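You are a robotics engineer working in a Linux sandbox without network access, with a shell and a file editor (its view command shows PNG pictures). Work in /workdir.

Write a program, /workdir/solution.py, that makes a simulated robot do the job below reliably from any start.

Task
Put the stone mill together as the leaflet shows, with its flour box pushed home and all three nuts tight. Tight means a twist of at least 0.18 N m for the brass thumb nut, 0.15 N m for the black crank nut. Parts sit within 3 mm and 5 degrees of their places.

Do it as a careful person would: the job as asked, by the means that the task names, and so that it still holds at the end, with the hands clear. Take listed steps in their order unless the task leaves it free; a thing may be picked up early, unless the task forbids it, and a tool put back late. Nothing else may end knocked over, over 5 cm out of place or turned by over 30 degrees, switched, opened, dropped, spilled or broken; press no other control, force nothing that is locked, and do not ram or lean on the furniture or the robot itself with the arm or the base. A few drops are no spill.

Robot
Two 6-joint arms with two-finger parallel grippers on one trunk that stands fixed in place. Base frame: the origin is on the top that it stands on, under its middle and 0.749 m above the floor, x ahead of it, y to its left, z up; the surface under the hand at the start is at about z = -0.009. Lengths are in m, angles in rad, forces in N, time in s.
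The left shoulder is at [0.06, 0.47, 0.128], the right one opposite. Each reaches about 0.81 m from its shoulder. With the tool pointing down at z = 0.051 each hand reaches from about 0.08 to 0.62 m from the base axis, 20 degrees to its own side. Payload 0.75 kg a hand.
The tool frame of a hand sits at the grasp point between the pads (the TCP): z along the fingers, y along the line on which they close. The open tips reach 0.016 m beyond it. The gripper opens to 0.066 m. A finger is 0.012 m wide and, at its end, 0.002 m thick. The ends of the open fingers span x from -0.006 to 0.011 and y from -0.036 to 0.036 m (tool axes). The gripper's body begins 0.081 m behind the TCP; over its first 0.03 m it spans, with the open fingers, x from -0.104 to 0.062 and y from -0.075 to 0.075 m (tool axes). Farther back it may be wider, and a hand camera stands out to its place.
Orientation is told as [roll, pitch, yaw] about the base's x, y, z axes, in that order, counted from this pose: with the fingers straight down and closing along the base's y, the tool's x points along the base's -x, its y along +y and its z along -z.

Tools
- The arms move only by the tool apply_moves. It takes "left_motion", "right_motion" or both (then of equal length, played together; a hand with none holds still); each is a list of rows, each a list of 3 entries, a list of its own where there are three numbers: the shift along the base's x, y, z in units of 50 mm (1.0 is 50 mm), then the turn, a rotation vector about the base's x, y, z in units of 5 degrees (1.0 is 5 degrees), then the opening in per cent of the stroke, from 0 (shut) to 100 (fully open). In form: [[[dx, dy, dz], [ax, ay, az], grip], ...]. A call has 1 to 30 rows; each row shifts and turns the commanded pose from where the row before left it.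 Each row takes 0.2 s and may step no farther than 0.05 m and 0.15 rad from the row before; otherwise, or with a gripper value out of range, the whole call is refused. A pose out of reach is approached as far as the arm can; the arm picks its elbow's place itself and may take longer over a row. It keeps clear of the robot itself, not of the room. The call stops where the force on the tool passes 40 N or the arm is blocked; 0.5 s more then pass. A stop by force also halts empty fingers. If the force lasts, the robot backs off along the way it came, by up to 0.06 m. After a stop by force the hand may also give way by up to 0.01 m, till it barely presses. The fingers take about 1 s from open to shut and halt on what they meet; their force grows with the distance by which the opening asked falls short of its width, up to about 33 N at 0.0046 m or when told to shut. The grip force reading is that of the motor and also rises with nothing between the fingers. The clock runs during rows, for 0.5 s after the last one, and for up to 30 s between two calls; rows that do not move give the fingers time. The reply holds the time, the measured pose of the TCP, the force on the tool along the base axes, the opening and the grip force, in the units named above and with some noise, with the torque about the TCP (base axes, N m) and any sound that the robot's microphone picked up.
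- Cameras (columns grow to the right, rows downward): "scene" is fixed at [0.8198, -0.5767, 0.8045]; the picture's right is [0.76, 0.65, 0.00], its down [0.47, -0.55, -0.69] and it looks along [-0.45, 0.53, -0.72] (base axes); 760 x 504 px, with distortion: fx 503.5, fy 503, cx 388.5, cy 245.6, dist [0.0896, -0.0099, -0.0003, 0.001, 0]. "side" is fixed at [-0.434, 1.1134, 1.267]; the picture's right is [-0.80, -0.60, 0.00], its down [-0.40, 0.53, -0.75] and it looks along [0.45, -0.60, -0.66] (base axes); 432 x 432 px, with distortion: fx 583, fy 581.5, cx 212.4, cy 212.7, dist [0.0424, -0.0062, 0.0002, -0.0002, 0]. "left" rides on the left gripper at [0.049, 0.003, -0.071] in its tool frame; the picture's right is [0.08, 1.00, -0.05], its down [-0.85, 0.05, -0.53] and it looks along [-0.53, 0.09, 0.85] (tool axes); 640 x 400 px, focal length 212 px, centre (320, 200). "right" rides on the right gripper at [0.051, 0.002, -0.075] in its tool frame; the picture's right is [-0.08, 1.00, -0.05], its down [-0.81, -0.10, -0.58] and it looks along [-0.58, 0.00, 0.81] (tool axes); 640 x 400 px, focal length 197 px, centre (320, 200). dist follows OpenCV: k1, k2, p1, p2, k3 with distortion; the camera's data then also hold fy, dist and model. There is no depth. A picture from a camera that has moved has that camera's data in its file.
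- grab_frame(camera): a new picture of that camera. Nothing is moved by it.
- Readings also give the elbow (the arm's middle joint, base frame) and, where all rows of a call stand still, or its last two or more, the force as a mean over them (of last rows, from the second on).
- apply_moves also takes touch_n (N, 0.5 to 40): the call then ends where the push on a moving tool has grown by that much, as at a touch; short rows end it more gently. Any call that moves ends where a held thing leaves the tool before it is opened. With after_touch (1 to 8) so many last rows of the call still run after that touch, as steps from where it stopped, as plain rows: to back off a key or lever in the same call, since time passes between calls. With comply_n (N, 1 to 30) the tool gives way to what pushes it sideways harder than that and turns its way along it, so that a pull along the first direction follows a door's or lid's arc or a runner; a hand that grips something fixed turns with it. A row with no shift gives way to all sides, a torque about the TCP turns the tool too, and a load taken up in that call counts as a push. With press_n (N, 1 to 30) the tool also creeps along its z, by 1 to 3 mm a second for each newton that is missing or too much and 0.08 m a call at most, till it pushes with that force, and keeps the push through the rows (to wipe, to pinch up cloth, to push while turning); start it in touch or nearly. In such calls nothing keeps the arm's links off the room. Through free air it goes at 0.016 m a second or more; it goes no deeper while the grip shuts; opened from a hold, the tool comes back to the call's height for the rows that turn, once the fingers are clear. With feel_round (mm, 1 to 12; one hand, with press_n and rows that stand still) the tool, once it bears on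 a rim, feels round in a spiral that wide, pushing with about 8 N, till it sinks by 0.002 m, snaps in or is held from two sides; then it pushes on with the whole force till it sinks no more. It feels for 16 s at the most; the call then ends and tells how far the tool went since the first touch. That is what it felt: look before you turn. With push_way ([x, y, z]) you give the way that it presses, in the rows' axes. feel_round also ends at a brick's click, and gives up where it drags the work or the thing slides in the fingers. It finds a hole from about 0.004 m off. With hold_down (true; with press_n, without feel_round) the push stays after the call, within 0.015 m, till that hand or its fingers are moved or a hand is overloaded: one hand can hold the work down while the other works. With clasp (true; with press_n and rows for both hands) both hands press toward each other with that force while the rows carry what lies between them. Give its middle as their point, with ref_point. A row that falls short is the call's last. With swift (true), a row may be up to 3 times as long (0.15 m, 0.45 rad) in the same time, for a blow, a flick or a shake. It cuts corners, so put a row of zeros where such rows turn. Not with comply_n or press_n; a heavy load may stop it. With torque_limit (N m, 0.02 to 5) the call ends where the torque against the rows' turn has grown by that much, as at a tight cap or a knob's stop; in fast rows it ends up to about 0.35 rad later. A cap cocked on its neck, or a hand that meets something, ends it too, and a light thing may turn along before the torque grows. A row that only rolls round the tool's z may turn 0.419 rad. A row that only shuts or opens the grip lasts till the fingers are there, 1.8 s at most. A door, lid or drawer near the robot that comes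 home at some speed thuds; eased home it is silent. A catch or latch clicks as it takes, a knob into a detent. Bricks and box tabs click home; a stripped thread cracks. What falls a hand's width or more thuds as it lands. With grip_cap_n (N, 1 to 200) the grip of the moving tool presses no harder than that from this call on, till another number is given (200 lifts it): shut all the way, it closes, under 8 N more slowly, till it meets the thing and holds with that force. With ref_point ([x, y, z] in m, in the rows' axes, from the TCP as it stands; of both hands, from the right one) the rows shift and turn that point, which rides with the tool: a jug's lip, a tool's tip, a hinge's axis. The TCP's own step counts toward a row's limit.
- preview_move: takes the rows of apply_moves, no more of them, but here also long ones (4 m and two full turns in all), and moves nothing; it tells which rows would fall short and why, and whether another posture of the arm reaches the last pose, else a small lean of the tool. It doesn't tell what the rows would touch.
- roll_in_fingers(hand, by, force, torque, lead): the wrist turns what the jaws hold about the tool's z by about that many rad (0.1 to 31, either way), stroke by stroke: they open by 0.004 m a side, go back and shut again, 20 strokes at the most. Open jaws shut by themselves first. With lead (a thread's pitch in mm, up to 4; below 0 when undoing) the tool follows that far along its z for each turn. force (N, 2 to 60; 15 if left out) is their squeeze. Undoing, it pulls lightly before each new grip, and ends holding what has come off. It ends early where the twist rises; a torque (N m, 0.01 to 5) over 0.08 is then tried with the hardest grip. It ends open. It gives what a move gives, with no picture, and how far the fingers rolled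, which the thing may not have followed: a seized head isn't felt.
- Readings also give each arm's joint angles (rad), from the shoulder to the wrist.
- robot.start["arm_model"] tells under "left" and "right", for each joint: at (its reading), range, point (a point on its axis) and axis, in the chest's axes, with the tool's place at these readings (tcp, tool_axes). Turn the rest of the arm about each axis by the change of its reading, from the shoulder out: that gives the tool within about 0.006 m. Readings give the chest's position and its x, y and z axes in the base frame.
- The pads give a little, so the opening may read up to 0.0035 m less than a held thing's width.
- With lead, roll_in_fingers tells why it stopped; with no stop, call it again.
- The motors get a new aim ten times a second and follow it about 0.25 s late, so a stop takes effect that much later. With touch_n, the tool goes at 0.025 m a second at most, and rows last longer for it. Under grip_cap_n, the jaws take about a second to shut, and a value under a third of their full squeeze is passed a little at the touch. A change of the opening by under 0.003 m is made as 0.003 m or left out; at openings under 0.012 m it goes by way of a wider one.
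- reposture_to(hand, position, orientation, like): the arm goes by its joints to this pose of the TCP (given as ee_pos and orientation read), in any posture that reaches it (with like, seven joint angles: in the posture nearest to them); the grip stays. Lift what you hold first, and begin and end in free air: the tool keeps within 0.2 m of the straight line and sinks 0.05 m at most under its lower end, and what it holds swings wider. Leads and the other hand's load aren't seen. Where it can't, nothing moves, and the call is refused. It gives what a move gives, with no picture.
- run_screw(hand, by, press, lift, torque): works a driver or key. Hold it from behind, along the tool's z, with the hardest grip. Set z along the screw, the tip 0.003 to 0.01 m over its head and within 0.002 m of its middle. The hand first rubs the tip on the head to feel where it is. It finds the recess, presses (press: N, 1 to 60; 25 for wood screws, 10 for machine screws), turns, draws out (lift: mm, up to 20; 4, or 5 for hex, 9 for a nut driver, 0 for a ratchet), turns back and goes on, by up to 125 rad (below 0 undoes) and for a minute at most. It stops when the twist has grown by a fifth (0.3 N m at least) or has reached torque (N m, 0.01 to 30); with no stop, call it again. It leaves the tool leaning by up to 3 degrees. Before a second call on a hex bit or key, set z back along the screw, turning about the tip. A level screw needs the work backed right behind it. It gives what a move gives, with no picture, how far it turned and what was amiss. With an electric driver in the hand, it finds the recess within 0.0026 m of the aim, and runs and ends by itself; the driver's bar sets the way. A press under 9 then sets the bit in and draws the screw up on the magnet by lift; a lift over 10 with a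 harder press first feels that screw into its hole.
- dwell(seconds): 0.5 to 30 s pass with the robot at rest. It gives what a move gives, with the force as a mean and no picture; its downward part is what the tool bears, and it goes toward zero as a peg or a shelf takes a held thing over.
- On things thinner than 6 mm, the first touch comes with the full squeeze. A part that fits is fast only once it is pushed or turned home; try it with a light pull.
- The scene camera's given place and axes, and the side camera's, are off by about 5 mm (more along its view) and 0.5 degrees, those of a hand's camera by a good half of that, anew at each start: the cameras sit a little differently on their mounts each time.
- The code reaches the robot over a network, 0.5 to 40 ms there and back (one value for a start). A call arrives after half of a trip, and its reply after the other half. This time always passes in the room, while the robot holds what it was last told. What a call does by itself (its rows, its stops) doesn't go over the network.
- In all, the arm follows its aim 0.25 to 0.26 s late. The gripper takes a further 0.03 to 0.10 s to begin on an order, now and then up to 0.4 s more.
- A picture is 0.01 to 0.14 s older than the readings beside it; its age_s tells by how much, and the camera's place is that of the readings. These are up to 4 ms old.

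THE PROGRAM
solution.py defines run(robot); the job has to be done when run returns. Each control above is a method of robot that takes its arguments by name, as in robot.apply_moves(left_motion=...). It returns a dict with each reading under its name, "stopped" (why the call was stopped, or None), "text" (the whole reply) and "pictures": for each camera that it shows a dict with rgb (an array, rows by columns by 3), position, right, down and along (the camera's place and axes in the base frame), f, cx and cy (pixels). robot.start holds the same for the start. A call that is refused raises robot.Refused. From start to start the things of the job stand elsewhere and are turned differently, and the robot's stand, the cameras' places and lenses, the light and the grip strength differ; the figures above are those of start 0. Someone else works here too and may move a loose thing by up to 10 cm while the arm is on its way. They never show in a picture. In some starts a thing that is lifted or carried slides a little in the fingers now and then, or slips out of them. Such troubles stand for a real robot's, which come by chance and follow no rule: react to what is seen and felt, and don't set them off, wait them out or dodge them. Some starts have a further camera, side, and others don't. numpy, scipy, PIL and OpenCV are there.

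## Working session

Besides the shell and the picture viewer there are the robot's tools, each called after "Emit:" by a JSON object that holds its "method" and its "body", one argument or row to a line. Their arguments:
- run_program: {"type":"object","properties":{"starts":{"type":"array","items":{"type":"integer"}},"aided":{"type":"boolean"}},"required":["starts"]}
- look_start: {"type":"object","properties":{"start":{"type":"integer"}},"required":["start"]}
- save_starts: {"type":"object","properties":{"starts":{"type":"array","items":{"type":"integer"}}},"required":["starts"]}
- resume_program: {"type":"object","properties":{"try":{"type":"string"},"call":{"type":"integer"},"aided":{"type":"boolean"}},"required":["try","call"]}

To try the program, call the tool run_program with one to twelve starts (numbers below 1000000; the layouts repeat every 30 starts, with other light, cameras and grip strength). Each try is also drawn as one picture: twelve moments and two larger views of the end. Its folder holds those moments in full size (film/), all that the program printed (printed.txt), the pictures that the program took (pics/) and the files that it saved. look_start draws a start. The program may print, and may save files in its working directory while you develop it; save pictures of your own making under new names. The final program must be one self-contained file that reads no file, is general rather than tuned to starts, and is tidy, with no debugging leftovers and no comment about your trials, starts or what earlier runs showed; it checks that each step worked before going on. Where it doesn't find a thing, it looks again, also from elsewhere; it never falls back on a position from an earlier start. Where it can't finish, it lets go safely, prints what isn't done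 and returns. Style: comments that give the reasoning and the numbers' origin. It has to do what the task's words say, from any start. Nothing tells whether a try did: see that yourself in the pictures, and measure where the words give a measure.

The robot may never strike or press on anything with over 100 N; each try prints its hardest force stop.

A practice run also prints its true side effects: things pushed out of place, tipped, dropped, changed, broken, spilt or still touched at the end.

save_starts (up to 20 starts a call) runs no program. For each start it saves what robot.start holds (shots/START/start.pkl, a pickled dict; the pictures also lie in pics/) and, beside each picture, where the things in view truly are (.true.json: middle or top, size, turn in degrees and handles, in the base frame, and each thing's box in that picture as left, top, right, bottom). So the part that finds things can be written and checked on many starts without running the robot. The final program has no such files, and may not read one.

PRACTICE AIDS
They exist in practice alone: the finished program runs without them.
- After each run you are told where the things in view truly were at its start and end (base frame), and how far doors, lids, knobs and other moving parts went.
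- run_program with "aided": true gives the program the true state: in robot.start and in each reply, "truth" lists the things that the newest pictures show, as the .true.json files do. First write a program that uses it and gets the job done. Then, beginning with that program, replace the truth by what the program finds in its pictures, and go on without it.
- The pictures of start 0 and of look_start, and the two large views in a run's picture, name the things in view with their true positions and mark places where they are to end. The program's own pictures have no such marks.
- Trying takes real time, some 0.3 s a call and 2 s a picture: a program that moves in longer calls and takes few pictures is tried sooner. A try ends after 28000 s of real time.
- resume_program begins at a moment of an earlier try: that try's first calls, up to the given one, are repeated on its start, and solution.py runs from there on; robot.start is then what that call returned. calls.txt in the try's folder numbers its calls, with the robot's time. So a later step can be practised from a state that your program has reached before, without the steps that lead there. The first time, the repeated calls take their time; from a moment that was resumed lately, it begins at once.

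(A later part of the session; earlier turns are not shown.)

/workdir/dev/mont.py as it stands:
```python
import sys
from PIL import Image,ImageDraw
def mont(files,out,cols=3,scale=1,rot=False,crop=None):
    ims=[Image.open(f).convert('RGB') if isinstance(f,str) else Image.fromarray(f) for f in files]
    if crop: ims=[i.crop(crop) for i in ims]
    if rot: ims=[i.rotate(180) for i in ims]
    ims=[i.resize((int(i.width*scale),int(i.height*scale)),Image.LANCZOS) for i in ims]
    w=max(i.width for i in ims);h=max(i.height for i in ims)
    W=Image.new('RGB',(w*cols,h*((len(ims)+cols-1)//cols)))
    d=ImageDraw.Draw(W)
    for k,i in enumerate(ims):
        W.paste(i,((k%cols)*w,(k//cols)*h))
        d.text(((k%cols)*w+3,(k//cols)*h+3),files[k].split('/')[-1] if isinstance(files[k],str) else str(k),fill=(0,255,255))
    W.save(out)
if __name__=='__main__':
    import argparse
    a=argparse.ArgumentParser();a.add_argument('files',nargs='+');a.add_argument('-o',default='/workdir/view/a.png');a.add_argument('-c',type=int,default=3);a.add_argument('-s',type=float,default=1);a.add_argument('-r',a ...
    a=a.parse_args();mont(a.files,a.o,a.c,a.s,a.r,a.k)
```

```bash
cd /workdir && cat src/h_plans.py src/l_nuts.py
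```

```text
# ======================================================================================
# Choosing the arm, the hold and, where one move won't do, a place to set a part down
# ======================================================================================

TAKE_SPARE, DROP_SPARE = 0.016, 0.010  # the fingers' opening beyond a part's width
HOVER = 0.03                           # how far over its first gate a carried part arrives


@functools.cache
def hold_poses(shape, scale, hold, steepest):
    about, slant, flip, tilt = np.radians(combinations(hold.turns, hold.slants, [0, 180],
                                                       range(-steepest, steepest + 1, 10)))
    poses = (shift(hold.axis * scale * MM) @ turn(2, about) @ shift(*np.multiply(hold.point, scale * MM))
             @ turn(0, slant) @ turn(2, flip) @ turn(1, np.pi + tilt) @ shift(*-PAD))
    # Leaning fingers must not cut into a curved wall by more than the pads give.
    fingers = fingertip_shape(hold.width * scale).points[::6] * MM
    return [pose for pose in poses if shape.distance(apply(pose, fingers) / (scale * MM)).min() > -1.7]


def toppled(part):
    return lean(part.pose) > 45 * DEG


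def grasps(part, holds=None):
    """All tool poses (in the part's frame) that hold it, with each one's width and cost. A part
    that lies flat may leave the fingertips less depth above the table."""
    steepest, backs = (160, (0, 3)) if toppled(part) else (70, (0,))
    found = [(pose @ shift(z=-back * MM), hold.width * part.scale * MM, hold.cost + back / 3)
             for hold, back in itertools.product(holds or HOLDS[part.name], backs)
             for pose in hold_poses(part.shape, part.scale, hold, steepest)]
    return map(np.array, zip(*found))


def alike(name, pose):
    """All poses in which a part looks as it does in this one."""
    return pose @ turn(2, np.arange(LOOKS[name]) * 2 * np.pi / LOOKS[name])


def most_like(pose, poses):
    return poses[np.sum(poses[:, :3, :3] * pose[:3, :3], (1, 2)).argmax()]


def ways_to_set_down(part):
    """Upright; a toppled part also on the side that is most nearly down already."""
    models = ways_to_lie(part.name, part.scale)
    sides = [model.at(pose) for model in models for pose in alike(part.name, model.pose)
             if toppled(part) and abs(lean(pose) - 90 * DEG) < 10 * DEG]
    sides.sort(key=lambda side: -side.pose[2, :3] @ part.pose[2, :3])
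    return [model for model in models if not toppled(model)] + sides[:1]


def leaning(tools):
    """The cost of a tool's lean; beyond 60 degrees its camera sees little from above."""
    return (np.pi - lean(tools)) ** 2 + (np.pi - lean(tools)) ** 8


class Plan:
    def __init__(self, cost=np.inf, arm=None, grasp=None, width=None, goal=None):
        self.cost, self.arm, self.grasp, self.width, self.goal = cost, arm, grasp, width, goal


class Planner(Surveyor):
    def in_mill(self, place, yaw=0.0):
        return self.mill[0].pose @ shift(*np.multiply(place, self.scale * MM)) @ turn(2, yaw)

    def strain(self, arm, tools, way):
        """What it costs to work at tool poses and along a way from them: infinite out of reach;
        high for a leaning tool, a joint near its limit or a long reach (a soft, sticky arm)."""
        joints = arm.solve(tools)
        least = np.minimum(slack(joints), slack(arm.solve(shift(*way) @ tools)))
        cost = leaning(tools) + 2 * loads(joints)[0] + 2 * np.exp(-np.abs(least) / 0.12)
        for bad in (bad for side, bad in self.shunned if side is arm):
            cost += 2 * np.exp(-norm((joints - bad) * [2, 2, 2, 2, 2, 1]) ** 2)
        return np.where(least > 0.03, cost, np.inf)

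    def effort(self, arm, tools, openings, way, ignore, other=()):
        """The strain, and more where the open gripper has little room beside other things."""
        cost = self.strain(arm, tools, way)
        openings = np.broadcast_to(np.minimum(openings, STROKE), cost.shape)
        for opening, gone in itertools.product(np.unique(openings), np.arange(0.003, norm(way), 0.03)):
            chosen = np.isfinite(cost) & (openings == opening)
            if chosen.any():
                poses, back = np.unique(tools[chosen].round(5), axis=0, return_inverse=True)
                room = self.room(arm, arm.solve(shift(*gone * unit(way)) @ poses), opening,
                                 ignore=ignore, floor=0.003, other=other)[back.ravel()]
                spread = 0.005 if gone < 0.01 else 0.008
                cost[chosen] += np.where(room > 0.002, 2 * np.exp(-np.abs(room) / spread), np.inf)
        return cost

    def lift_way(self, part):
        """The spindle has to come out of its block first."""
        return UP * (0.06 if part.name == "spindle" else 0.045)

    def plan(self, part, goals, way, now=None, holds=None):
        """The cheapest way to bring a part (from the pose now) to one of the goals in one move."""
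        holds, widths, extra = grasps(part, holds)
        now, best = part.pose if now is None else now, Plan()
        for arm in self.arms:
            take = self.effort(arm, now @ holds, widths + TAKE_SPARE, self.lift_way(part), [part])
            able = np.flatnonzero(np.isfinite(take))
            if len(able):
                cost = (extra + take / 2)[able] + self.effort(arm, goals[:, None] @ holds[able],
                                                              widths[able] + DROP_SPARE, way, [part])
                goal, k = np.unravel_index(cost.argmin(), cost.shape)
                if cost.min() < best.cost:
                    best = Plan(cost.min(), arm, holds[able[k]], widths[able[k]], goals[goal])
        return best

    def lane(self):
        """The room that the box needs in front of the mill."""
        return Body("lane", LANE, self.mill[0].pose, self.scale)

    def free_places(self, part, model, shy_of=()):
        """Poses on the table between the arms for a part that lies like the model: two fingers'
        width from all else, and a hand's width more from the things that it is shy of."""
        x, y, z = combinations(np.arange(0.12, 0.55, 0.035), np.arange(-0.42, 0.43, 0.035),
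                               [self.table + 0.005])
        room = np.min([body.distance(np.c_[x, y, z]) - 0.02 * (body is self.mill[0])
                       - 0.09 * (body in shy_of) for body in [*self.others(part), self.lane()]], 0)
        free = room > norm(model.to_world(model.shape.corners)[:, :2]).max() + 0.025
        looks = 1 if toppled(model) else LOOKS[part.name]
        yaws = np.radians(range(0, 360 // looks, 15 if looks > 1 else 20))
        places = shift(x[free], y[free], self.table)[:, None] @ turn(2, yaws) @ model.pose
        return places.reshape(-1, 4, 4)

    def plan_by_table(self, part, goals, way, shy_of=()):
        """A move to a free place from which the goals are reached; its cost is that of both.
        A toppled part is stood up there, or laid on its side in a handier direction."""
        holds, widths, extra = grasps(part)
        lift, best = self.lift_way(part), Plan()
        takes = [self.effort(arm, part.pose @ holds, widths + TAKE_SPARE, lift, [part]) / 2
                 for arm in self.arms]
        puts = [extra + self.effort(arm, goals[:, None] @ holds, widths + DROP_SPARE, way,
                                    [part]).min(0) for arm in self.arms]

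        def roughly(places, other_ends):
            """For each place, the cost of a move that has one end there."""
            costs = []
            for arm, known in zip(self.arms, other_ends):
                few = np.argsort(known + leaning(places[0] @ holds) / 2)[:40]
                costs.append(known[few] + self.strain(arm, places[:, None] @ holds[few], lift) / 2)
            return np.min(costs, (0, 2))

        for model in ways_to_set_down(part):
            places = self.free_places(part, model, shy_of)
            if not len(places):
                continue
            rough = roughly(places, takes) + roughly(places, puts)
            for _ in range(12):
                if rough.min() >= best.cost - 1:
                    break
                place = places[rough.argmin()]
                rough[norm(places[:, :3, 3] - place[:3, 3]) < 0.05] = np.inf
                first = self.plan(part, alike(part.name, place), lift)
                first.cost = first.cost / 2 + self.plan(part, goals, way, place).cost
                best = min(best, first, key=lambda plan: plan.cost)
        return best

    def hooks(self, part, way):
        """Points at which the shut fingertips can drag a part that way, with their costs: 4 mm
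        deep in a flat part's holes, or else just over the table behind the part."""
        top = part.shape.high[2]
        holes = [part.to_world([*hole.middle[:2], top - 4]) for hole in part.shape.holes]
        behind = part.middle - np.outer(np.arange(0, 0.12, 0.002), unit(way))
        behind = [behind[np.argmax(part.distance(behind) > gap)] for gap in (0.01, 0.03)]
        return ([(point, 0) for point in holes if top < 20 and not toppled(part)]
                + [(np.r_[point[:2], self.table + 0.002], 3) for point in behind])

    def plan_drag(self, part):
        """Where to hook a part, and where to drag it: nearer to the shoulder and into the open."""
        best, cramped = Plan(), min(gap_to(self.others(part), part) - 0.002, 0.01)
        about, tilt = np.radians(combinations(range(0, 360, 15), range(-65, 66, 10)))
        lowest = shift(-PAD[0] + 0.0049 * np.sign(tilt), 0, -0.016)  # the tips' lower corner
        for way in 0.07 * turn(2, np.arange(0, 360, 30) * DEG)[:, :3, 0]:
            gaps = [gap_to(self.others(part), part.at(shift(*share * way) @ part.pose))
                    for share in (0.3, 0.6, 1)]
            hooks = self.hooks(part, way) if min(gaps) > cramped else []
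            for (point, cost), arm in itertools.product(hooks, self.arms):
                tools = shift(*point) @ turn(2, about) @ turn(1, np.pi + tilt) @ lowest
                tips = apply(tools, gripper_balls(0)[:, :3])
                clear = np.all(part.distance(tips) > gripper_balls(0)[:, 3] - 0.003 * (not cost), 1)
                costs = np.where(clear, self.effort(arm, tools, 0, way, [part]), np.inf)
                costs += cost + 30 * way @ unit(part.middle - arm.shoulder) - 40 * min(gaps[-1], 0.04)
                if costs.min() < best.cost:
                    best = Plan(costs.min(), arm, inverse(part.pose) @ tools[costs.argmin()], 0,
                                shift(*way) @ part.pose)
        return best


# ======================================================================================
# Running the nuts down and tightening them
# ======================================================================================

NUT_TURNS = 6.0    # from a thread's tip to the seat: 7.5 mm of M8, or 5 mm of M5
LIGHT_GRIP = 12    # N; the pads then slip on a seated nut at about 0.2 N m
TIGHT = 0.3        # N m; the task's 0.18 and 0.15, and room for the reading's error
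ENOUGH = 0.22      # N m; will do where the pads keep slipping even in the hardest grip
NUT_SPARE = 0.012  # the opening beyond a nut's width, on the way back
CAGE_SPARE = 0.005  # the same for the fingers round the crank's handle
CAGE_PLAY = 1.5 * DEG  # what that leaves the crank to either side
CAGE_GIVE = 5 * DEG    # of the arm that holds the crank, under the last pull on the nut


class Screwer(Drawer):
    def arc(self, arm, nut, hold, opening, other):
        """The cost and the tool poses of the best stroke that turns a nut clockwise."""
        tools = nut.pose @ turn(2, np.arange(0, -720, -7.5) * DEG) @ hold
        under = self.named("bridge")
        costs = self.effort(arm, shift(z=-0.007) @ tools, opening + 0.008, 0.01 * UP, [nut, under], other)
        jerks = np.abs(np.diff(arm.solve(tools), axis=0)).max(1) > 0.4
        best = np.inf, tools[:0]
        for first, count in itertools.product(range(48), range(6, 42)):
            run = slice(first, first + count)
            cost = costs[run].max() + 40 / count
            if cost < best[0] and not jerks[run][:-1].any():
                best = cost, tools[run]
        return best

    def best_stroke(self, nut, arms, other=()):
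        hold, = HOLDS[nut.name]
        poses = (shift(*np.multiply(hold.point, self.scale * MM))
                 @ turn(1, np.pi + np.radians(range(-60, 61, 10))) @ shift(*-PAD))
        opening = hold.width * self.scale * MM + NUT_SPARE
        return min(((*self.arc(arm, nut, pose, opening, other), arm) for arm in arms for pose in poses),
                   key=lambda stroke: stroke[0])

    def plan_cage(self, nut):
        """A hold round the crank's handle for one hand, and a stroke for the other one."""
        crank, level = self.named("crank"), self.in_mill(SEATS[-2].place, SEATS[-2].yaw)
        holds, (width, *_), _ = grasps(crank, BY_HANDLE)
        tools, options = shift(z=-0.003) @ level @ holds, []
        for helper in self.arms:
            costs = self.effort(helper, tools, width + TAKE_SPARE, 0.03 * UP, [crank])
            outward = np.round(np.degrees(np.arcsin(-holds[:, 0, 2])), -1)
            for tilt, flip in itertools.product(range(30, 71, 10), (-1, 1)):
                k = np.argmin(np.where((outward == tilt) & (flip * holds[:, 2, 0] > 0), costs, np.inf))
                if np.isfinite(costs[k]):
                    # The helper counts as 12 mm nearer: the robot keeps its two hands apart.
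                    near = helper.bodies(shift(*-0.012 * level[:3, 0]) @ tools[k], width + CAGE_SPARE)
                    cost, *stroke = self.best_stroke(nut, [self.other(helper)], near)
                    options.append((cost + costs[k] / 3, Plan(0, helper, holds[k], width, level), stroke))
        return min(options, key=lambda option: option[0], default=(np.inf, None, (None, None)))

    def crank_error(self, plan):
        """Bring the open fingers up to the handle; give how far the crank is turned from where
        the leaflet shows it."""
        arm, crank = plan.arm, self.named("crank")
        self.park(self.other(arm))
        self.travel(arm, arm.solve(crank.pose @ plan.grasp @ shift(z=-0.035)), plan.width + 0.03)
        self.spot(crank, [self.sight(arm)], 0.01)
        return heading(inverse(plan.goal) @ crank.pose)

    def cage(self, plan, start, end):
        """Put the fingers loosely round the handle: it can't go round, but it can come level.
        Then lead it from the one error to the other."""
        arm = plan.arm
        tools = (shift(z=-0.003) @ plan.goal @ turn(2, np.linspace(start, end, 6)) @ plan.grasp
                 @ shift(z=0.003))
        arm.settle(tools[0], 0.0015, 0.03)
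        arm.set_opening(plan.width + CAGE_SPARE)
        arm.trace(tools, touching=True)
        self.named("crank").pose = plan.goal

    def open_cage(self, plan):
        plan.arm.set_opening(plan.width + 0.03)
        plan.arm.move(plan.arm.pose @ shift(z=-0.035), 0.04)

    def point_crank(self, plan):
        for _ in range(4):
            error = self.crank_error(plan)
            if abs(error) < 2 * DEG:
                return
            self.cage(plan, error, -np.sign(error) * CAGE_PLAY)
            self.open_cage(plan)

    def twist(self, arm):
        """The torque on a nut. Of all joints the wrist's roll has the least friction (0.04 N m),
        and it feels the share that lies along the tool."""
        along = arm.told_pose[:3, 2]
        return np.dot(arm.reply[arm.side + "_ft_torque"], along) / along[2] - 0.04

    def pull_tight(self, arm, tools):
        """Turn on in steps of 4 degrees till the twist is TIGHT; give the highest one felt.
        A leaning tool reads it less steadily, so there two readings in a row have to agree."""
        tools = [tool for a, b in zip(tools[:12], tools[1:])
                 for tool in (nudged(a, step_between(a, b) / 2), b)]
        twists, peak, span = [0.0], 0.0, 1 + (lean(tools[0]) < 155 * DEG)
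        for tool in tools:
            arm.trace([tool], touching=True)
            twists.append(self.twist(arm))
            peak = max(peak, np.mean(twists[-span:]))
            if peak > TIGHT or len(twists) > 7 and peak < 0.1:
                break
        return peak

    def screw(self, arm, tools, nut, seat):
        """Run a nut down with a light grip, stroke by stroke, and pull it tight with a hard one.
        Gives the turns that it took; None if it didn't come tight."""
        opening = HOLDS[nut.name][0].width * self.scale * MM + NUT_SPARE
        way = max((nut.pose - self.in_mill(seat.place))[2, 3], 0)
        needed, next_try = (NUT_TURNS, NUT_TURNS + 0.2) if way > 0.0035 else (2.0, 0.0)
        self.travel(arm, arm.solve(shift(z=0.025) @ tools[0]), opening)
        self.sight(arm)
        turns, peaks, tight = 0.0, [], False
        while not tight and turns < needed + 4 and np.sum(np.greater(peaks, 0.1)) < 5:
            stroke = shift(z=-way * min(turns / needed, 1)) @ tools
            arm.settle(stroke[0], 0.0012)
            if turns < next_try:
                arm.set_opening(0, grip_cap_n=LIGHT_GRIP)
                limit = 0.1 if turns > needed - 2 else 0.5
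                if not arm.trace(stroke[1:], touching=True, torque_limit=limit):
                    next_try = turns
            else:
                arm.set_opening(0, grip_cap_n=200)
                peaks.append(self.pull_tight(arm, stroke))
                tight = peaks[-1] > TIGHT or len(peaks) > 1 and min(peaks[-2:]) > ENOUGH
                next_try = turns + 0.5 * (peaks[-1] < 0.1)
            arm.set_opening(opening, grip_cap_n=200)
            reached = np.argmin(norm(arm.solve(stroke) - arm.joints))
            turns += max(reached, 1) / 48
            if not tight:
                arm.trace(stroke[reached::-1])
                arm.restate_aim()
        arm.move(shift(z=0.03) @ arm.pose, 0.05)
        nut.pose = shift(z=-way) @ nut.pose
        return turns if tight else None

    def tighten(self, seat):
        """Make a nut tight and see that it is down; give the turns that it took."""
        nut = self.mill[SEATS.index(seat) + 1]
        nut.pose = self.over_seat(seat, self.in_mill(seat.place), self.mill[0].to_shape(nut.pose[:3, 3])[2])
        if seat.name == "crank nut":  # the spindle turns freely, so the crank has to be held
            cost, cage, (tools, arm) = self.plan_cage(nut)
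        else:
            (cost, tools, arm), cage = self.best_stroke(nut, self.arms), None
        if not np.isfinite(cost):
            raise Stuck(f"the {seat.name} can't be reached for turning")
        if cage:
            self.cage(cage, self.crank_error(cage), CAGE_PLAY + CAGE_GIVE)
        else:
            self.park(self.other(arm))
        try:
            turns = self.screw(arm, tools, nut, seat)
        finally:
            if cage:
                self.open_cage(cage)
        views = self.inspect(nut.middle, arm)
        support = self.measure_among(nut, shift(z=np.array([0, 0.003, 0.006])) @ nut.pose, views)
        if support < 0.3 and not turns and nut is self.mill[-1]:
            raise Moved(self.mill.pop(), "has come off")
        if not turns or self.mill[0].to_shape(nut.pose[:3, 3])[2] > seat.place[2] + 2.5:
            raise Trouble(f"the {seat.name} isn't tight")
        if cage:
            self.point_crank(cage)
        return turns

    def tighten_in_turn(self, seat):
        """Either thumb nut may press the bridge down and so loosen the other one. They are
        tightened in turn till one is found to be tight still."""
        self.tighten(seat)
        before = SEATS[SEATS.index(seat) - 1]
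        for other in (before, seat, before) * (before.name == seat.name):
            if self.tighten(other) < 0.6:
                return
```

```bash
cd /workdir && cat dev/hooks.py | head -200; cat dev/pics.py
```

```text
# ---------------------------------------------------------------- dev only
import pickle, sys, time, traceback
np.set_printoptions(precision=2, suppress=True, linewidth=220)
class Tap:
    def __init__(s, robot, n=0):
        s.t0 = time.time(); s.r = robot; s.start = robot.start; s.Refused = robot.Refused; s.n = n; s.t = 0; s.truth = {}; s.last = []
        s.f = open('out.log', 'w'); s.views = []; s.moves = []; s.take(robot.start); s.texts = open('texts.log', 'w')
    def take(s, r):
        s.t = r.get('t', s.t)
        if r.get('truth') and r.get('pictures'):
            s.last = r['truth']
            for t in r['truth']:
                s.truth[(t['name'], tuple(t['centre']))] = t
    def __getattr__(s, k):
        def call(**kw):
            s.n += 1
            if time.time() - s.t0 > LIMIT: raise RuntimeError('out of real time')
            try: r = getattr(s.r, k)(**kw)
            except s.Refused as e: log('   REFUSED', k, e); raise
            s.take(r)
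            L = [l for l in r.get('text', '').split('\n') if l and not l.startswith(('left_', 'right_', 'chest', 't:', 'left joints', 'right joints'))]
            if k != 'grab_frame': print(s.n, k, {a: (len(b) if a.endswith('motion') else b) for a, b in kw.items()}, L, file=s.texts)
            if r.get('stopped'): log('   STOP', k, r['stopped'])
            for l in L:
                if 'out of reach' in l: log('   REACH', l[-90:])
                if 'sound' in l.lower() or 'heard' in l.lower(): log('   SOUND', l)
            return r
        return call
TAP = None; DRY = False; LIMIT = 1e9
def log(*a):
    if TAP is None: print(*a)
    else: print('[%d %.0fs]' % (TAP.n, TAP.t), *a, file=TAP.f, flush=True)
def wrap_method(cls, name):
    def deco(fn):
        old = getattr(cls, name)
        setattr(cls, name, lambda self, *a, **k: fn(old, self, *a, **k))
    return deco
def brief(b): return None if b is None else (b.name, b.pose.copy(), b.scale)
@wrap_method(Bench, 'look')
def _(old, self, arm):
    v = old(self, arm); v.n = TAP.n
    TAP.views.append(dict(n=TAP.n, side=arm.side, pose=v.pose.copy(), tool=arm.pose, told=arm.told, told_pose=arm.told_pose, opening=arm.opening, mount=arm.mount, other=(self.other(arm).joints, self.other(arm).opening),
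                          mill=[brief(b) for b in self.mill], loose=[brief(b) for b in self.loose], held={a.side: brief(a.held) for a in self.arms}, truth=TAP.last, scale=self.scale))
    return v
@wrap_method(Arm, 'follow')
def _(old, self, path, *a, **k):
    q0, l0 = self.joints, self.lead.copy()
    r = old(self, path, *a, **k)
    TAP.moves.append(dict(n=TAP.n, side=self.side, q0=q0, l0=l0, path=np.array(path), q1=self.joints, l1=self.lead.copy(), k=k, ok=r, held=self.held and self.held.name, F=self.reply[self.side + '_wrist_force'], T=self.reply[self.side + '_ft_torque'], w=self.opening, g=self.reply[self.side + '_finger_force']))
    return r
def dev_run(robot, fn, n=0):
    global TAP
    TAP = Tap(robot, n); t = time.process_time()
    try: fn(TAP)
    except Exception:
        log(traceback.format_exc()); print('CRASH', traceback.format_exc()[-300:])
    log('cpu', time.process_time() - t)
    pickle.dump((TAP.views, TAP.moves), open('log.pkl', 'wb')); TAP.texts.close()
def overlay(view,bodies,others=(),k=3,crop=None,rot=True,pad=12,size=None):
    P=[view.project(view.edges(b,[*others,*[o for o in bodies if o is not b]])[0]) for b in bodies]
    if crop=='auto':
        A=np.vstack(P)
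        if len(A)==0: A=np.array([[0,0],view.size])
        c=(A.min(0)+A.max(0))/2;h=min((A.max(0)-A.min(0)).max()/2+pad,199)
        c=np.clip(c,h,view.size-h);crop=(int(c[0]-h),int(c[1]-h),int(c[0]-h)+int(2*h),int(c[1]-h)+int(2*h))
    if crop is None: crop=(0,0,*view.size)
    im=view.picture['rgb'].astype(np.float32)[crop[1]:crop[3],crop[0]:crop[2]]
    if size: k=size/max(im.shape[:2])
    im=cv2.resize(im,None,fx=k,fy=k,interpolation=cv2.INTER_CUBIC).clip(0,255)
    im=(255*(im/255)**0.8).astype(np.uint8)
    for i,p in enumerate(P):
        for u in (p-crop[:2]+0.5)*k-0.5: cv2.circle(im,(int(round(u[0]*8)),int(round(u[1]*8))),6,[(0,255,0),(255,0,255),(0,255,255),(255,255,0)][i%4],-1,cv2.LINE_AA,3)
    return np.ascontiguousarray(im[::-1,::-1]) if rot and view.size[0]==640 else im
TN={'flour box':'box','brass bush':'bush','grey bed stone':'bed','steel spindle':'spindle','beige runner stone':'runner','stone casing':'casing','wooden hopper':'hopper','black pillar':'pillar','green bridge':'bridge','orange crank':'crank','brass thumb nut':'thumb nut','black crank nut':'crank nut','spindle block':'block'}
def true_bodies(T,sc):
    out=[]
    for t in T:
        P=shift(*t['centre'][:2],t['foot_top_z'][0])@turn(2,t['yaw']*DEG)
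        if t['name']=='leaflet': out.append(Body('leaflet',LEAFLET,P,t['size'][0]/.420))
        elif t['name'] in TN:
            n=TN[t['name']];S=SHAPES[n]
            if n in('casing','bridge','box','bed'):P=P@turn(2,np.pi/2)
            out.append(Body(n,S,P@shift(*(-S.middle[:2]*sc*MM)),sc))
    return out

import os
from PIL import Image
def note(view, bodies, tag='', others=()):
    if TAP is None or DRY: return
    os.makedirs('ov', exist_ok=True)
    Image.fromarray(overlay(view, bodies, others, crop='auto', size=480, pad=25)).save('ov/%04d%s.jpg' % (getattr(view, 'n', TAP.n), tag), quality=90)
def mm(step): return np.r_[step[:3] * 1000, step[3:] / DEG].round(1)
def true_now(name): return [(t['centre'], t['yaw'], t['tilt'], t['foot_top_z']) for t in TAP.last if TN.get(t['name']) == name]
class Pk(pickle.Pickler):
    def persistent_id(s, o):
        if o is TAP: return 'tap'
        if isinstance(o, Seat): return SEATS.index(o)
        if isinstance(o, type) and globals().get(o.__name__) is o: return o.__name__
        if isinstance(o, Shape):
            for k, v in {**globals(), **SHAPES}.items():
                if v is o: return k
class Up(pickle.Unpickler):
    def persistent_load(s, k): return TAP if k == 'tap' else SEATS[k] if isinstance(k, int) else {**globals(), **SHAPES}[k]
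def save_state(J, tag):
    if DRY: return
    with open('state_%d.pkl' % TAP.n, 'wb') as f: Pk(f).dump(J.__dict__)
    pickle.dump((TAP.views, TAP.moves), open('log.pkl', 'wb'))
def load_state(cls, path):
    J = cls.__new__(cls); J.__dict__.update(Up(open(path, 'rb')).load()); TAP.n = int(path.split('_')[-1][:-4])
    for a in J.arms: a.read(TAP.start)
    TAP.start = pickle.load(open('/workdir/shots/%d/start.pkl' % (int(path.split('start')[1].split('/')[0]) % 30), 'rb'))
    return J
def in_mill(J, P): return np.r_[J.mill[0].to_shape(P[:3, 3]), step_between(np.eye(4), inverse(J.mill[0].pose @ turn(2, heading(inverse(J.mill[0].pose) @ P))) @ P)[3:5] / DEG, heading(inverse(J.mill[0].pose) @ P) / DEG].round(1)
def true_in_mill(J, name):
    return [(J.mill[0].to_shape(np.r_[c[:2], z[0]]).round(1).tolist(), round(y - heading(J.mill[0].pose) / DEG), t) for c, y, t, z in true_now(name) if norm(c[:2] - J.mill[0].pose[:2, 3]) < .12]
def after(cls, name, before=None):
    """log after a method, whatever way it ends; a fault in the logging must not end the run"""
    def deco(fn):
        old = getattr(cls, name)
        def new(self, *a, **k):
            r = b = None
            try: b = before and before(self, *a, **k)
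            except Exception: log('HOOK', name, traceback.format_exc()[-200:])
            try: r = old(self, *a, **k); return r
            finally:
                try: fn(self, r, b, *a, **k)
                except Exception: log('HOOK', name, traceback.format_exc()[-200:])
        setattr(cls, name, new)
    return deco
_print = print
def print(*a, **k):
    _print(*a, **k)
    if not k and TAP: log('PRINT', *a)
def tilt_of(g): return round(lean(g @ turn(0, np.pi)) / DEG * np.sign(g[2, 0]))
@after(Hands, 'spot', lambda s, p, *a: p.pose)
def _(s, f, P, part, views, reach):
    if not QUIET: log('  spot', part.name, f and 'sup %.2f n %d' % (f.support, f.count), mm(step_between(P, part.pose)), 'z %.1f' % ((part.pose[2, 3] - s.table) * 1000), '' if f else true_now(part.name)); note(views[-1], [part], 'spot')
@after(Hands, 'check_hold', lambda s, arm, v: arm.held.pose)
def _(s, f, P, arm, view):
    log('  hold', 'sup %.2f n %d' % (f.support, f.count), mm(step_between(P, arm.held.pose)), 'w %.1f' % (arm.opening * 1000))
    note(view, [arm.held.at(view.pose @ inverse(arm.mount) @ arm.held.pose)] + (s.mill if norm(arm.pose[:2, 3] - s.mill[0].pose[:2, 3]) < (.22 if arm.held.name == 'box' else .1) else []), 'hold')
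QUIET = []
@after(MillFinder, 'anchor', lambda s, v, *a: v.pose @ shift(z=.09))
def _(s, c, P, *a): QUIET or log('  anchor', None if c is None else mm(step_between(P, c @ P)))
@after(MillFinder, 'calibrate', lambda s, b: QUIET.append(1))
def _(s, V, _, b): QUIET.pop(); log('MILL', b.pose[:3, 3] * 1000, 'yaw %.1f scale %.4f' % (heading(b.pose) / DEG, b.scale), V and len(V), [round(t['size'][2] / .1484, 3) for t in TAP.truth.values() if 'steel' in t['name']], [round(t['yaw'] + 90) for t in TAP.truth.values() if t['name'] == 'leaflet'])
@after(Hands, 'tell_way_up', lambda s, p: QUIET.append(1))
def _(s, r, _, p): QUIET.pop(); log('WAYUP', p.name, p.middle * 1000, p.pose[:3, 2], true_now(p.name))
@after(Surveyor, 'fit_leaflet')
def _(s, r, _, *a): log('LEAFLET', [(b.pose[:2, 3] * 1000, round(heading(b.pose) / DEG)) for b in r], [(t['centre'][:2], t['yaw']) for t in TAP.truth.values() if t['name'] == 'leaflet'])
@after(Surveyor, 'identify')
def _(s, r, _, names, views, *a):
    log('IDENT', len(views), '%d/%d' % (len(r), len(names)), *['%s:%.0f%s' % (p.name, 1000 * min([norm(p.middle[:2] - t['centre'][:2]) for t in TAP.truth.values() if TN.get(t['name']) == p.name] or [-.001]), '^%d' % (lean(p.pose) / DEG) * bool(lean(p.pose) > .1)) for p in r])
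@after(Arm, 'settle', lambda *a, **k: TAP.n)
def _(s, r, n, goal, *a, **k): log('  settle', TAP.n - n, mm(step_between(goal, s.pose)))
TRACE = []
def traced(s, r, _, goal, *a, **k):
    if TRACE and s.held:
        log('    to', in_mill(TRACE[0], goal @ s.held.pose)[[0, 2]], 'err', mm(step_between(goal @ s.held.pose, s.pose @ s.held.pose)), 'F', np.array(s.reply[s.side + '_wrist_force']).round(), 'push %.0f' % PUSH[0] if 'torques' in k else '')
PUSH = [0]
after(Arm, 'push', lambda s, g, p, f: PUSH.__setitem__(0, norm(f)))(lambda *a: 0)
after(Arm, 'move')(traced); after(Arm, 'wriggle')(traced)
@after(Fitter, 'ease_down', lambda s, *a: (TRACE.append(s), TAP.n)[1])
def _(s, r, n, a, seat, goal): TRACE.clear(); log(' EASE', seat.name, r, TAP.n - n, a.held and in_mill(s, a.pose @ a.held.pose), true_in_mill(s, seat.name))
@after(Drawer, 'slide', lambda s, *a: TRACE.append(s))
def _(s, r, n, a, *_): TRACE.clear(); log(' SLIDE', r, a.held and in_mill(s, a.pose @ a.held.pose))
@after(Fitter, 'measure_spindle')
def _(s, r, _, views): log(' SPINDLE', in_mill(s, s.named('spindle').pose), ' '.join('%.2f/%d' % (f.support, in_mill(s, f.pose)[5]) for f in r or []), true_in_mill(s, 'spindle'))
@after(Fitter, 'measure_among')
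def _(s, r, _, part, poses, views):
    log(' SEEN', part.name, len(views), '%.2f' % r, in_mill(s, part.pose), true_in_mill(s, part.name))
    for v in views: note(v, [part], 'seen', s.others(part))
@after(Hands, 'reach_for', lambda s, part, plan, *o: log('REACH', part.name, plan.arm.side, 'cost %.1f tilt %d w %.0f' % (plan.cost, tilt_of(plan.grasp), plan.width * 1000), part.pose[:3, 3] * 1000, '->', plan.goal[:3, 3] * 1000))
def _(*a): pass
TW = []
@after(Screwer, 'twist')
def _(s, r, *a): TW.append(r)
@after(Screwer, 'pull_tight')
def _(s, r, _, arm, T): s.look(arm); log(' PULL', np.array(TW), true_in_mill(s, s.mill[-1].name), true_in_mill(s, 'crank')); TW.clear()
@after(Screwer, 'screw', lambda s, arm, T, nut, seat: log('SCREW', nut.name, arm.side, 'arc', 7.5 * (len(T) - 1), 'tilt', round(180 - lean(T[0]) / DEG), in_mill(s, nut.pose)))
def _(s, r, *a): log(' SCREWED', r)
@after(Screwer, 'cage')
def _(s, r, _, plan, *a): v = s.look(plan.arm); log('CAGE', plan.arm.side, tilt_of(plan.grasp), true_in_mill(s, 'crank')); note(v, [s.named('crank')], 'cage')
@after(Job, 'get_bearings')
def _(s, *a): save_state(s, 'bearings')
@wrap_method(Job, 'do_step')
def _(old, s, seat):
    if s.mill: save_state(s, 'before ' + seat.name)
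    log('=====', seat.name); old(s, seat)
@after(Screwer, 'crank_error')
def _(s, r, *a): log('CRANK', r / DEG, true_in_mill(s, 'crank'))
@after(Fitter, 'lifts_off', lambda s, arm: TRACE.append(s))
def _(s, r, _, arm): TRACE.clear(); log(' LIFTS', r)
# usage: pics.py run n[:x0,y0,x1,y1] ... ; montage of the raw pictures of these calls
import sys,glob,json,numpy as np,cv2
sys.path.insert(0,'/workdir/dev')
from mont import mont
from PIL import Image
def path(run,n):
    calls=[int(l.split()[0]) for l in open(f'{run}/calls.txt') if 'grab' in l]
    fs=sorted([x for x in glob.glob(f'{run}/pics/*.png') if '/000_' not in x],key=lambda x:int(x.split('/')[-1].split('_')[0]))
    return fs[calls.index(n)-len(calls)]
if __name__=='__main__':
    ims=[];run=None;W=760;cols=2
    for a in sys.argv[1:]:
        if 'start' in a: run='/workdir/runs/'+a.split('/')[-1];continue
        if a[0]=='w': W=int(a[1:]);continue
        if a[0]=='c': cols=int(a[1:]);continue
        n,*c=a.split(':');im=np.array(Image.open(path(run,int(n))).convert('RGB'))
        if im.shape[1]==640: im=im[::-1,::-1]
        if c: x0,y0,x1,y1=map(int,c[0].split(','));im=im[y0:y1,x0:x1]
        k=W/im.shape[1];im=cv2.resize(im,None,fx=k,fy=k,interpolation=cv2.INTER_CUBIC)
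        im=(255*(im/255)**0.7).astype(np.uint8);cv2.putText(im,run[-3:]+':'+n,(20,14),0,.45,(0,255,255));ims.append(im)
    mont(ims,'/workdir/view/a.png',cols)
```

```bash
cd /workdir && grep -v "settle\|anchor\|    to " runs/030_start222/out.log | awk '/bridge/{f=1} f' | cut -c1-220 | tail -90
```

```text
[829 1676s]   spot bridge sup 0.74 n 350 [-0.1  0.  -0.  -0.  -0.   0. ] z 0.4 
[835 1682s]   hold sup 0.83 n 319 [-0.1  0.2 -0.1  0.1  0.9 -0.4] w 27.6
[838 1688s]   hold sup 0.81 n 319 [ 0.1 -0.   0.  -0.3  0.1  0.1] w 27.6
[853 1712s]  SPINDLE [-0.1 -0.  56.7 -0.4  0.9 92.5] 0.55/92 0.52/82 0.55/96 0.53/55 0.50/118 0.52/135 [([-5.8, 2.2, 56.2], 4, 0)]
[853 1712s] REACH bridge left cost 3.3 tilt -20 w 28 [ 120.   -105.     -4.33] -> [336.89 141.08 149.48]
[858 1721s]   spot bridge sup 0.69 n 243 [-0.8  0.4 -0.7 -0.1  0.  -0.1] z -0.7 
[860 1723s]   spot bridge sup 0.69 n 284 [-0.1  0.1  0.1 -0.   0.  -0. ] z -0.6 
[866 1728s]   hold sup 0.78 n 281 [ 0.3 -0.1 -1.1 -0.8  0.6 -0.3] w 27.6
[870 1736s]   hold sup 0.79 n 279 [ 0.1 -0.  -0.  -0.1 -0.4  0. ] w 27.6
[872 1738s]   hold sup 0.78 n 279 [-0.  -0.1  0.   0.5  0.4 -0.2] w 27.6
[886 1771s]   hold sup 0.76 n 240 [ 0.1 -0.   0.1  0.1  0.3  0. ] w 27.6
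[888 1778s]  EASE bridge True 15 [ -0.8   1.4 157.2  -0.2  -0.2  -0.1] [([-4.8, 2.2, 159.0], 90, 1)]
[900 1794s]  SEEN bridge 2 0.70 [ -0.8   0.6 156.8   0.8   0.1   0. ] [([-5.8, 1.3, 156.0], 90, 0)]
[900 1794s] REACH bridge left cost 2.3 tilt -10 w 28 [336.01 141.62 152.76] -> [336.89 141.08 149.48]
[913 1812s]   hold sup 0.75 n 218 [-0.3 -0.1  0.6 -0.3 -1.1  0.1] w 27.6
[915 1814s]   hold sup 0.73 n 243 [ 0.   0.  -0.  -0.2 -0.2  0.1] w 27.6
[918 1821s]   hold sup 0.73 n 223 [-0.   0.  -0.  -0.  -0.8  0. ] w 27.6
[918 1821s]  EASE bridge True 3 [ -0.7   0.7 154.7  -0.7  -0.1  -0.3] [([-5.8, 1.3, 154.0], 90, 0)]
[921 1825s]  SEEN bridge 1 0.76 [ -0.8   0.8 156.7   1.5  -0.7   0.2] [([-5.8, 1.3, 154.0], 90, 0)]
[930 1840s]  SEEN bridge 2 0.74 [ -0.9   0.8 154.9   0.1  -0.5   0.1] [([-5.8, 1.3, 154.0], 90, 0)]
[930 1840s] STATE before thumb nut cpu 450 ['525392']
[930 1840s] ===== thumb nut
[930 1840s] REACH thumb nut left cost 2.3 tilt -10 w 26 [264.   618.    -4.33] -> [340.06  85.05 159.5 ]
[935 1853s]   spot thumb nut sup 0.84 n 112 [ 3.  -0.   0.8 -0.   0.  -0.3] z 0.8 
[937 1855s]   spot thumb nut sup 0.85 n 125 [-0.4 -0.3 -0.2 -0.  -0.   1.1] z 0.6 
[943 1860s]   hold sup 0.90 n 103 [ 0.4 -0.2  0.2 -0.1  1.   0. ] w 25.2
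[947 1868s]   hold sup 0.84 n 102 [-0.1  0.1  0.4  0.   0.6 -0. ] w 25.2
[949 1870s]   hold sup 0.78 n 102 [ 0.1  0.   0.  -0.   0.1  0. ] w 25.2
[951 1874s]    STOP apply_moves stopped in row 10 (left hand): the force on the tool passed its limit at 40 N (the readings are from after the stop); the commanded pose is now the measured one
[955 1879s]   hold sup 0.82 n 108 [ 2.5 -0.1  0.2 -0.1  2.3  0. ] w 25.1
[955 1879s]  EASE thumb nut True 5 [  -0.2  -52.8  171.6   -2.5   -0.1 -179.9] [([-5.9, -53.7, 170.0], 103, 0)]
[957 1881s]  LIFTS False
[960 1884s]  SEEN thumb nut 1 0.74 [  -0.1  -54.5  170.7    0.4    0.3 -179.6] [([-6.0, -54.7, 170.0], 103, 0)]
[960 1884s] SCREW thumb nut left arc 285.0 tilt 0 [  0.  -56.  170.7   0.    0.    0. ]
[1016 2036s]    STOP apply_moves stopped in row 3 (left hand): the torque grew by the amount asked; the commanded pose is now the measured one
[1027 2044s]  PULL [0.06 0.11 0.17 0.3 ] [([-5.9, -53.7, 164.0], -89, 0)] []
[1029 2048s]  SCREWED 4.833333333333334
[1038 2062s]  SEEN thumb nut 2 0.66 [ -0.6 -55.5 163.9   0.1  -0.2   0.3] [([-5.9, -53.7, 164.0], -89, 0)]
[1038 2062s] STATE before thumb nut cpu 458 ['525392']
[1038 2062s] ===== thumb nut
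[1038 2062s] REACH thumb nut left cost 2.4 tilt -20 w 26 [236.   -70.    -4.33] -> [333.71 197.1  159.5 ]
[1043 2070s]   spot thumb nut sup 0.77 n 120 [0.4 0.4 0.4 0.  0.  0.3] z 0.4 
[1045 2072s]   spot thumb nut sup 0.71 n 124 [ 0.1  0.2 -0.2  0.   0.  -0. ] z 0.2 
[1051 2077s]   hold sup 0.90 n 109 [ 0.2 -0.1 -0.2  0.1  1.3 -0.1] w 25.8
[1054 2084s]   hold sup 0.85 n 110 [ 0.3 -0.  -0.3  0.1  0.5 -0.1] w 25.8
[1056 2085s]   hold sup 0.85 n 111 [ 0.7 -0.  -0.1 -0.   0.4  0. ] w 25.6
[1060 2092s]   hold sup 0.77 n 124 [ 2.3 -0.1 -0.3  0.1  1.8 -0. ] w 25.8
[1060 2092s]  EASE thumb nut True 3 [ -1.5  59.4 171.2   1.6   0.6   0.1] [([-5.6, 58.2, 170.0], 15, 0), ([-5.9, -53.7, 164.0], -89, 0)]
[1061 2094s]  LIFTS True
[1062 2094s]   hold sup 0.82 n 123 [-0.  -0.1  0.8 -0.   0.1 -0. ] w 25.8
[1067 2102s]   hold sup 0.81 n 125 [ 0.1  0.1  0.1 -0.1  1.   0. ] w 25.8
[1067 2102s]  EASE thumb nut True 3 [  1.3  56.4 173.3   0.8  -0.2   0.3] [([-2.8, 55.1, 171.0], 15, 2), ([-5.9, -53.7, 164.0], -89, 0)]
[1068 2103s]  LIFTS True
[1069 2103s]   hold sup 0.83 n 126 [-0.1  0.1  0.2 -0.2 -0.   0. ] w 25.8
[1074 2111s]   hold sup 0.80 n 125 [ 0.3 -0.1 -0.2  0.1  2.4 -0.1] w 25.8
[1074 2111s]  EASE thumb nut True 3 [  0.8  54.9 172.8   1.8   0.5   0.3] [([-3.8, 54.1, 171.0], 14, 1), ([-5.9, -53.7, 164.0], -89, 0)]
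[1075 2114s]    SOUND heard: thud
[1077 2115s]  SEEN thumb nut 1 0.22 [ -2.1  55.7 173.9   1.1  -3.7   0.1] [([-5.9, -53.7, 164.0], -88, 0)]
[1085 2125s]  SEEN thumb nut 2 0.12 [ -0.7  55.1 170.9   0.2   1.1  -0.2] [([-5.9, -53.7, 164.0], -88, 0)]
[1085 2125s] PRINT At the thumb nut: the thumb nut isn't where it was.
[1091 2132s]  SEEN thumb nut 2 0.20 [ -2.1  56.1 179.4   6.1  -2.9  -0.3] [([-5.9, -53.7, 164.0], -88, 0)]
[1105 2154s] IDENT 4 1/1 thumb nut:857^90
[1115 2181s] WAYUP thumb nut [-242.   -777.      8.39] [ 0.77 -0.64  0.  ] [([0.006, 0.059, 0.009], 33.0, 90, [-0.01, 0.027]), ([0.334, 0.087, 0.168], -85.0, 0, [0.16, 0.175])]
[1115 2181s] REACH thumb nut right cost 4.1 tilt 40 w 26 [-247.76 -772.17    8.39] -> [155.   -35.    -4.33]
[1119 2198s]   spot thumb nut None [0. 0. 0. 0. 0. 0.] z 12.7 [([0.006, 0.059, 0.009], 33.0, 90, [-0.01, 0.027]), ([0.334, 0.087, 0.168], -85.0, 0, [0.16, 0.175])]
[1119 2198s] PRINT At the thumb nut: the thumb nut isn't where it was.
[1137 2225s] IDENT 5 1/1 thumb nut:494^90
[1146 2247s] WAYUP thumb nut [ 265.   -561.      8.39] [0.34 0.94 0.  ] [([0.006, 0.059, 0.009], 33.0, 90, [-0.01, 0.027]), ([0.334, 0.087, 0.168], -85.0, 0, [0.16, 0.175])]
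[1146 2247s] REACH thumb nut right cost 4.0 tilt -50 w 26 [ 262.43 -568.06    8.39] -> [155.   -35.    -4.33]
[1151 2269s]   spot thumb nut None [0. 0. 0. 0. 0. 0.] z 12.7 [([0.006, 0.059, 0.009], 33.0, 90, [-0.01, 0.027]), ([0.334, 0.087, 0.168], -85.0, 0, [0.16, 0.175])]
[1151 2269s] PRINT At the thumb nut: the thumb nut isn't where it was.
[1166 2287s] IDENT 4 1/1 thumb nut:501^90
[1175 2309s] WAYUP thumb nut [ 380.   -533.      8.39] [ 0.17 -0.98  0.  ] [([0.006, 0.059, 0.009], 33.0, 90, [-0.01, 0.027]), ([0.334, 0.087, 0.168], -85.0, 0, [0.16, 0.175])]
[1175 2309s] REACH thumb nut right cost 4.1 tilt 40 w 26 [ 378.7  -525.6     8.39] -> [155.   -35.    -4.33]
[1180 2333s]   spot thumb nut None [0. 0. 0. 0. 0. 0.] z 12.7 [([0.006, 0.059, 0.009], 33.0, 90, [-0.01, 0.027]), ([0.334, 0.087, 0.168], -85.0, 0, [0.16, 0.175])]
[1180 2333s] PRINT At the thumb nut: the thumb nut isn't where it was.
[1196 2352s] IDENT 4 0/1
[1246 2448s] IDENT 19 1/1 thumb nut:4^90
[1259 2485s] WAYUP thumb nut [10.   58.    8.39] [-0.34  0.94  0.  ] [([0.006, 0.059, 0.009], 33.0, 90, [-0.01, 0.027]), ([0.334, 0.087, 0.168], -85.0, 0, [0.16, 0.175])]
[1259 2485s] REACH thumb nut left cost 7.7 tilt 42 w 0 [12.57 50.94  8.39] -> [82.57 50.94  8.39]
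[1266 2513s]   spot thumb nut sup 0.81 n 106 [ 2.7 -0.4  1.  -0.  -0.  10.6] z 13.8 
[1267 2514s]    REACH arm can: row 2 (row 2: the arm would meet the robot's body; short by 0.008 m and 0.07 rad)
[1269 2516s]    REACH rm can: row 1 (row 1: the arm would meet the robot's body; short by 0.008 m and 0.052 rad)
[1271 2517s]    REACH rm can: row 1 (row 1: the arm would meet the robot's body; short by 0.009 m and 0.052 rad)
[1273 2519s]    REACH rm can: row 1 (row 1: the arm would meet the robot's body; short by 0.009 m and 0.052 rad)
[1275 2520s]    REACH rm can: row 1 (row 1: the arm would meet the robot's body; short by 0.009 m and 0.052 rad)
[1276 2520s]   spot thumb nut sup 0.82 n 96 [ 1.3 -0.3 -0.2 -0.  -0.   1.3] z 13.5 
[1276 2520s] PRINT At the thumb nut: the thumb nut lies otherwise than planned.
[1276 2520s] PRINT Stopped, since no hand can get at the thumb nut. Not done: thumb nut, crank, crank nut.
[1282 2542s] cpu 613.542379313
```

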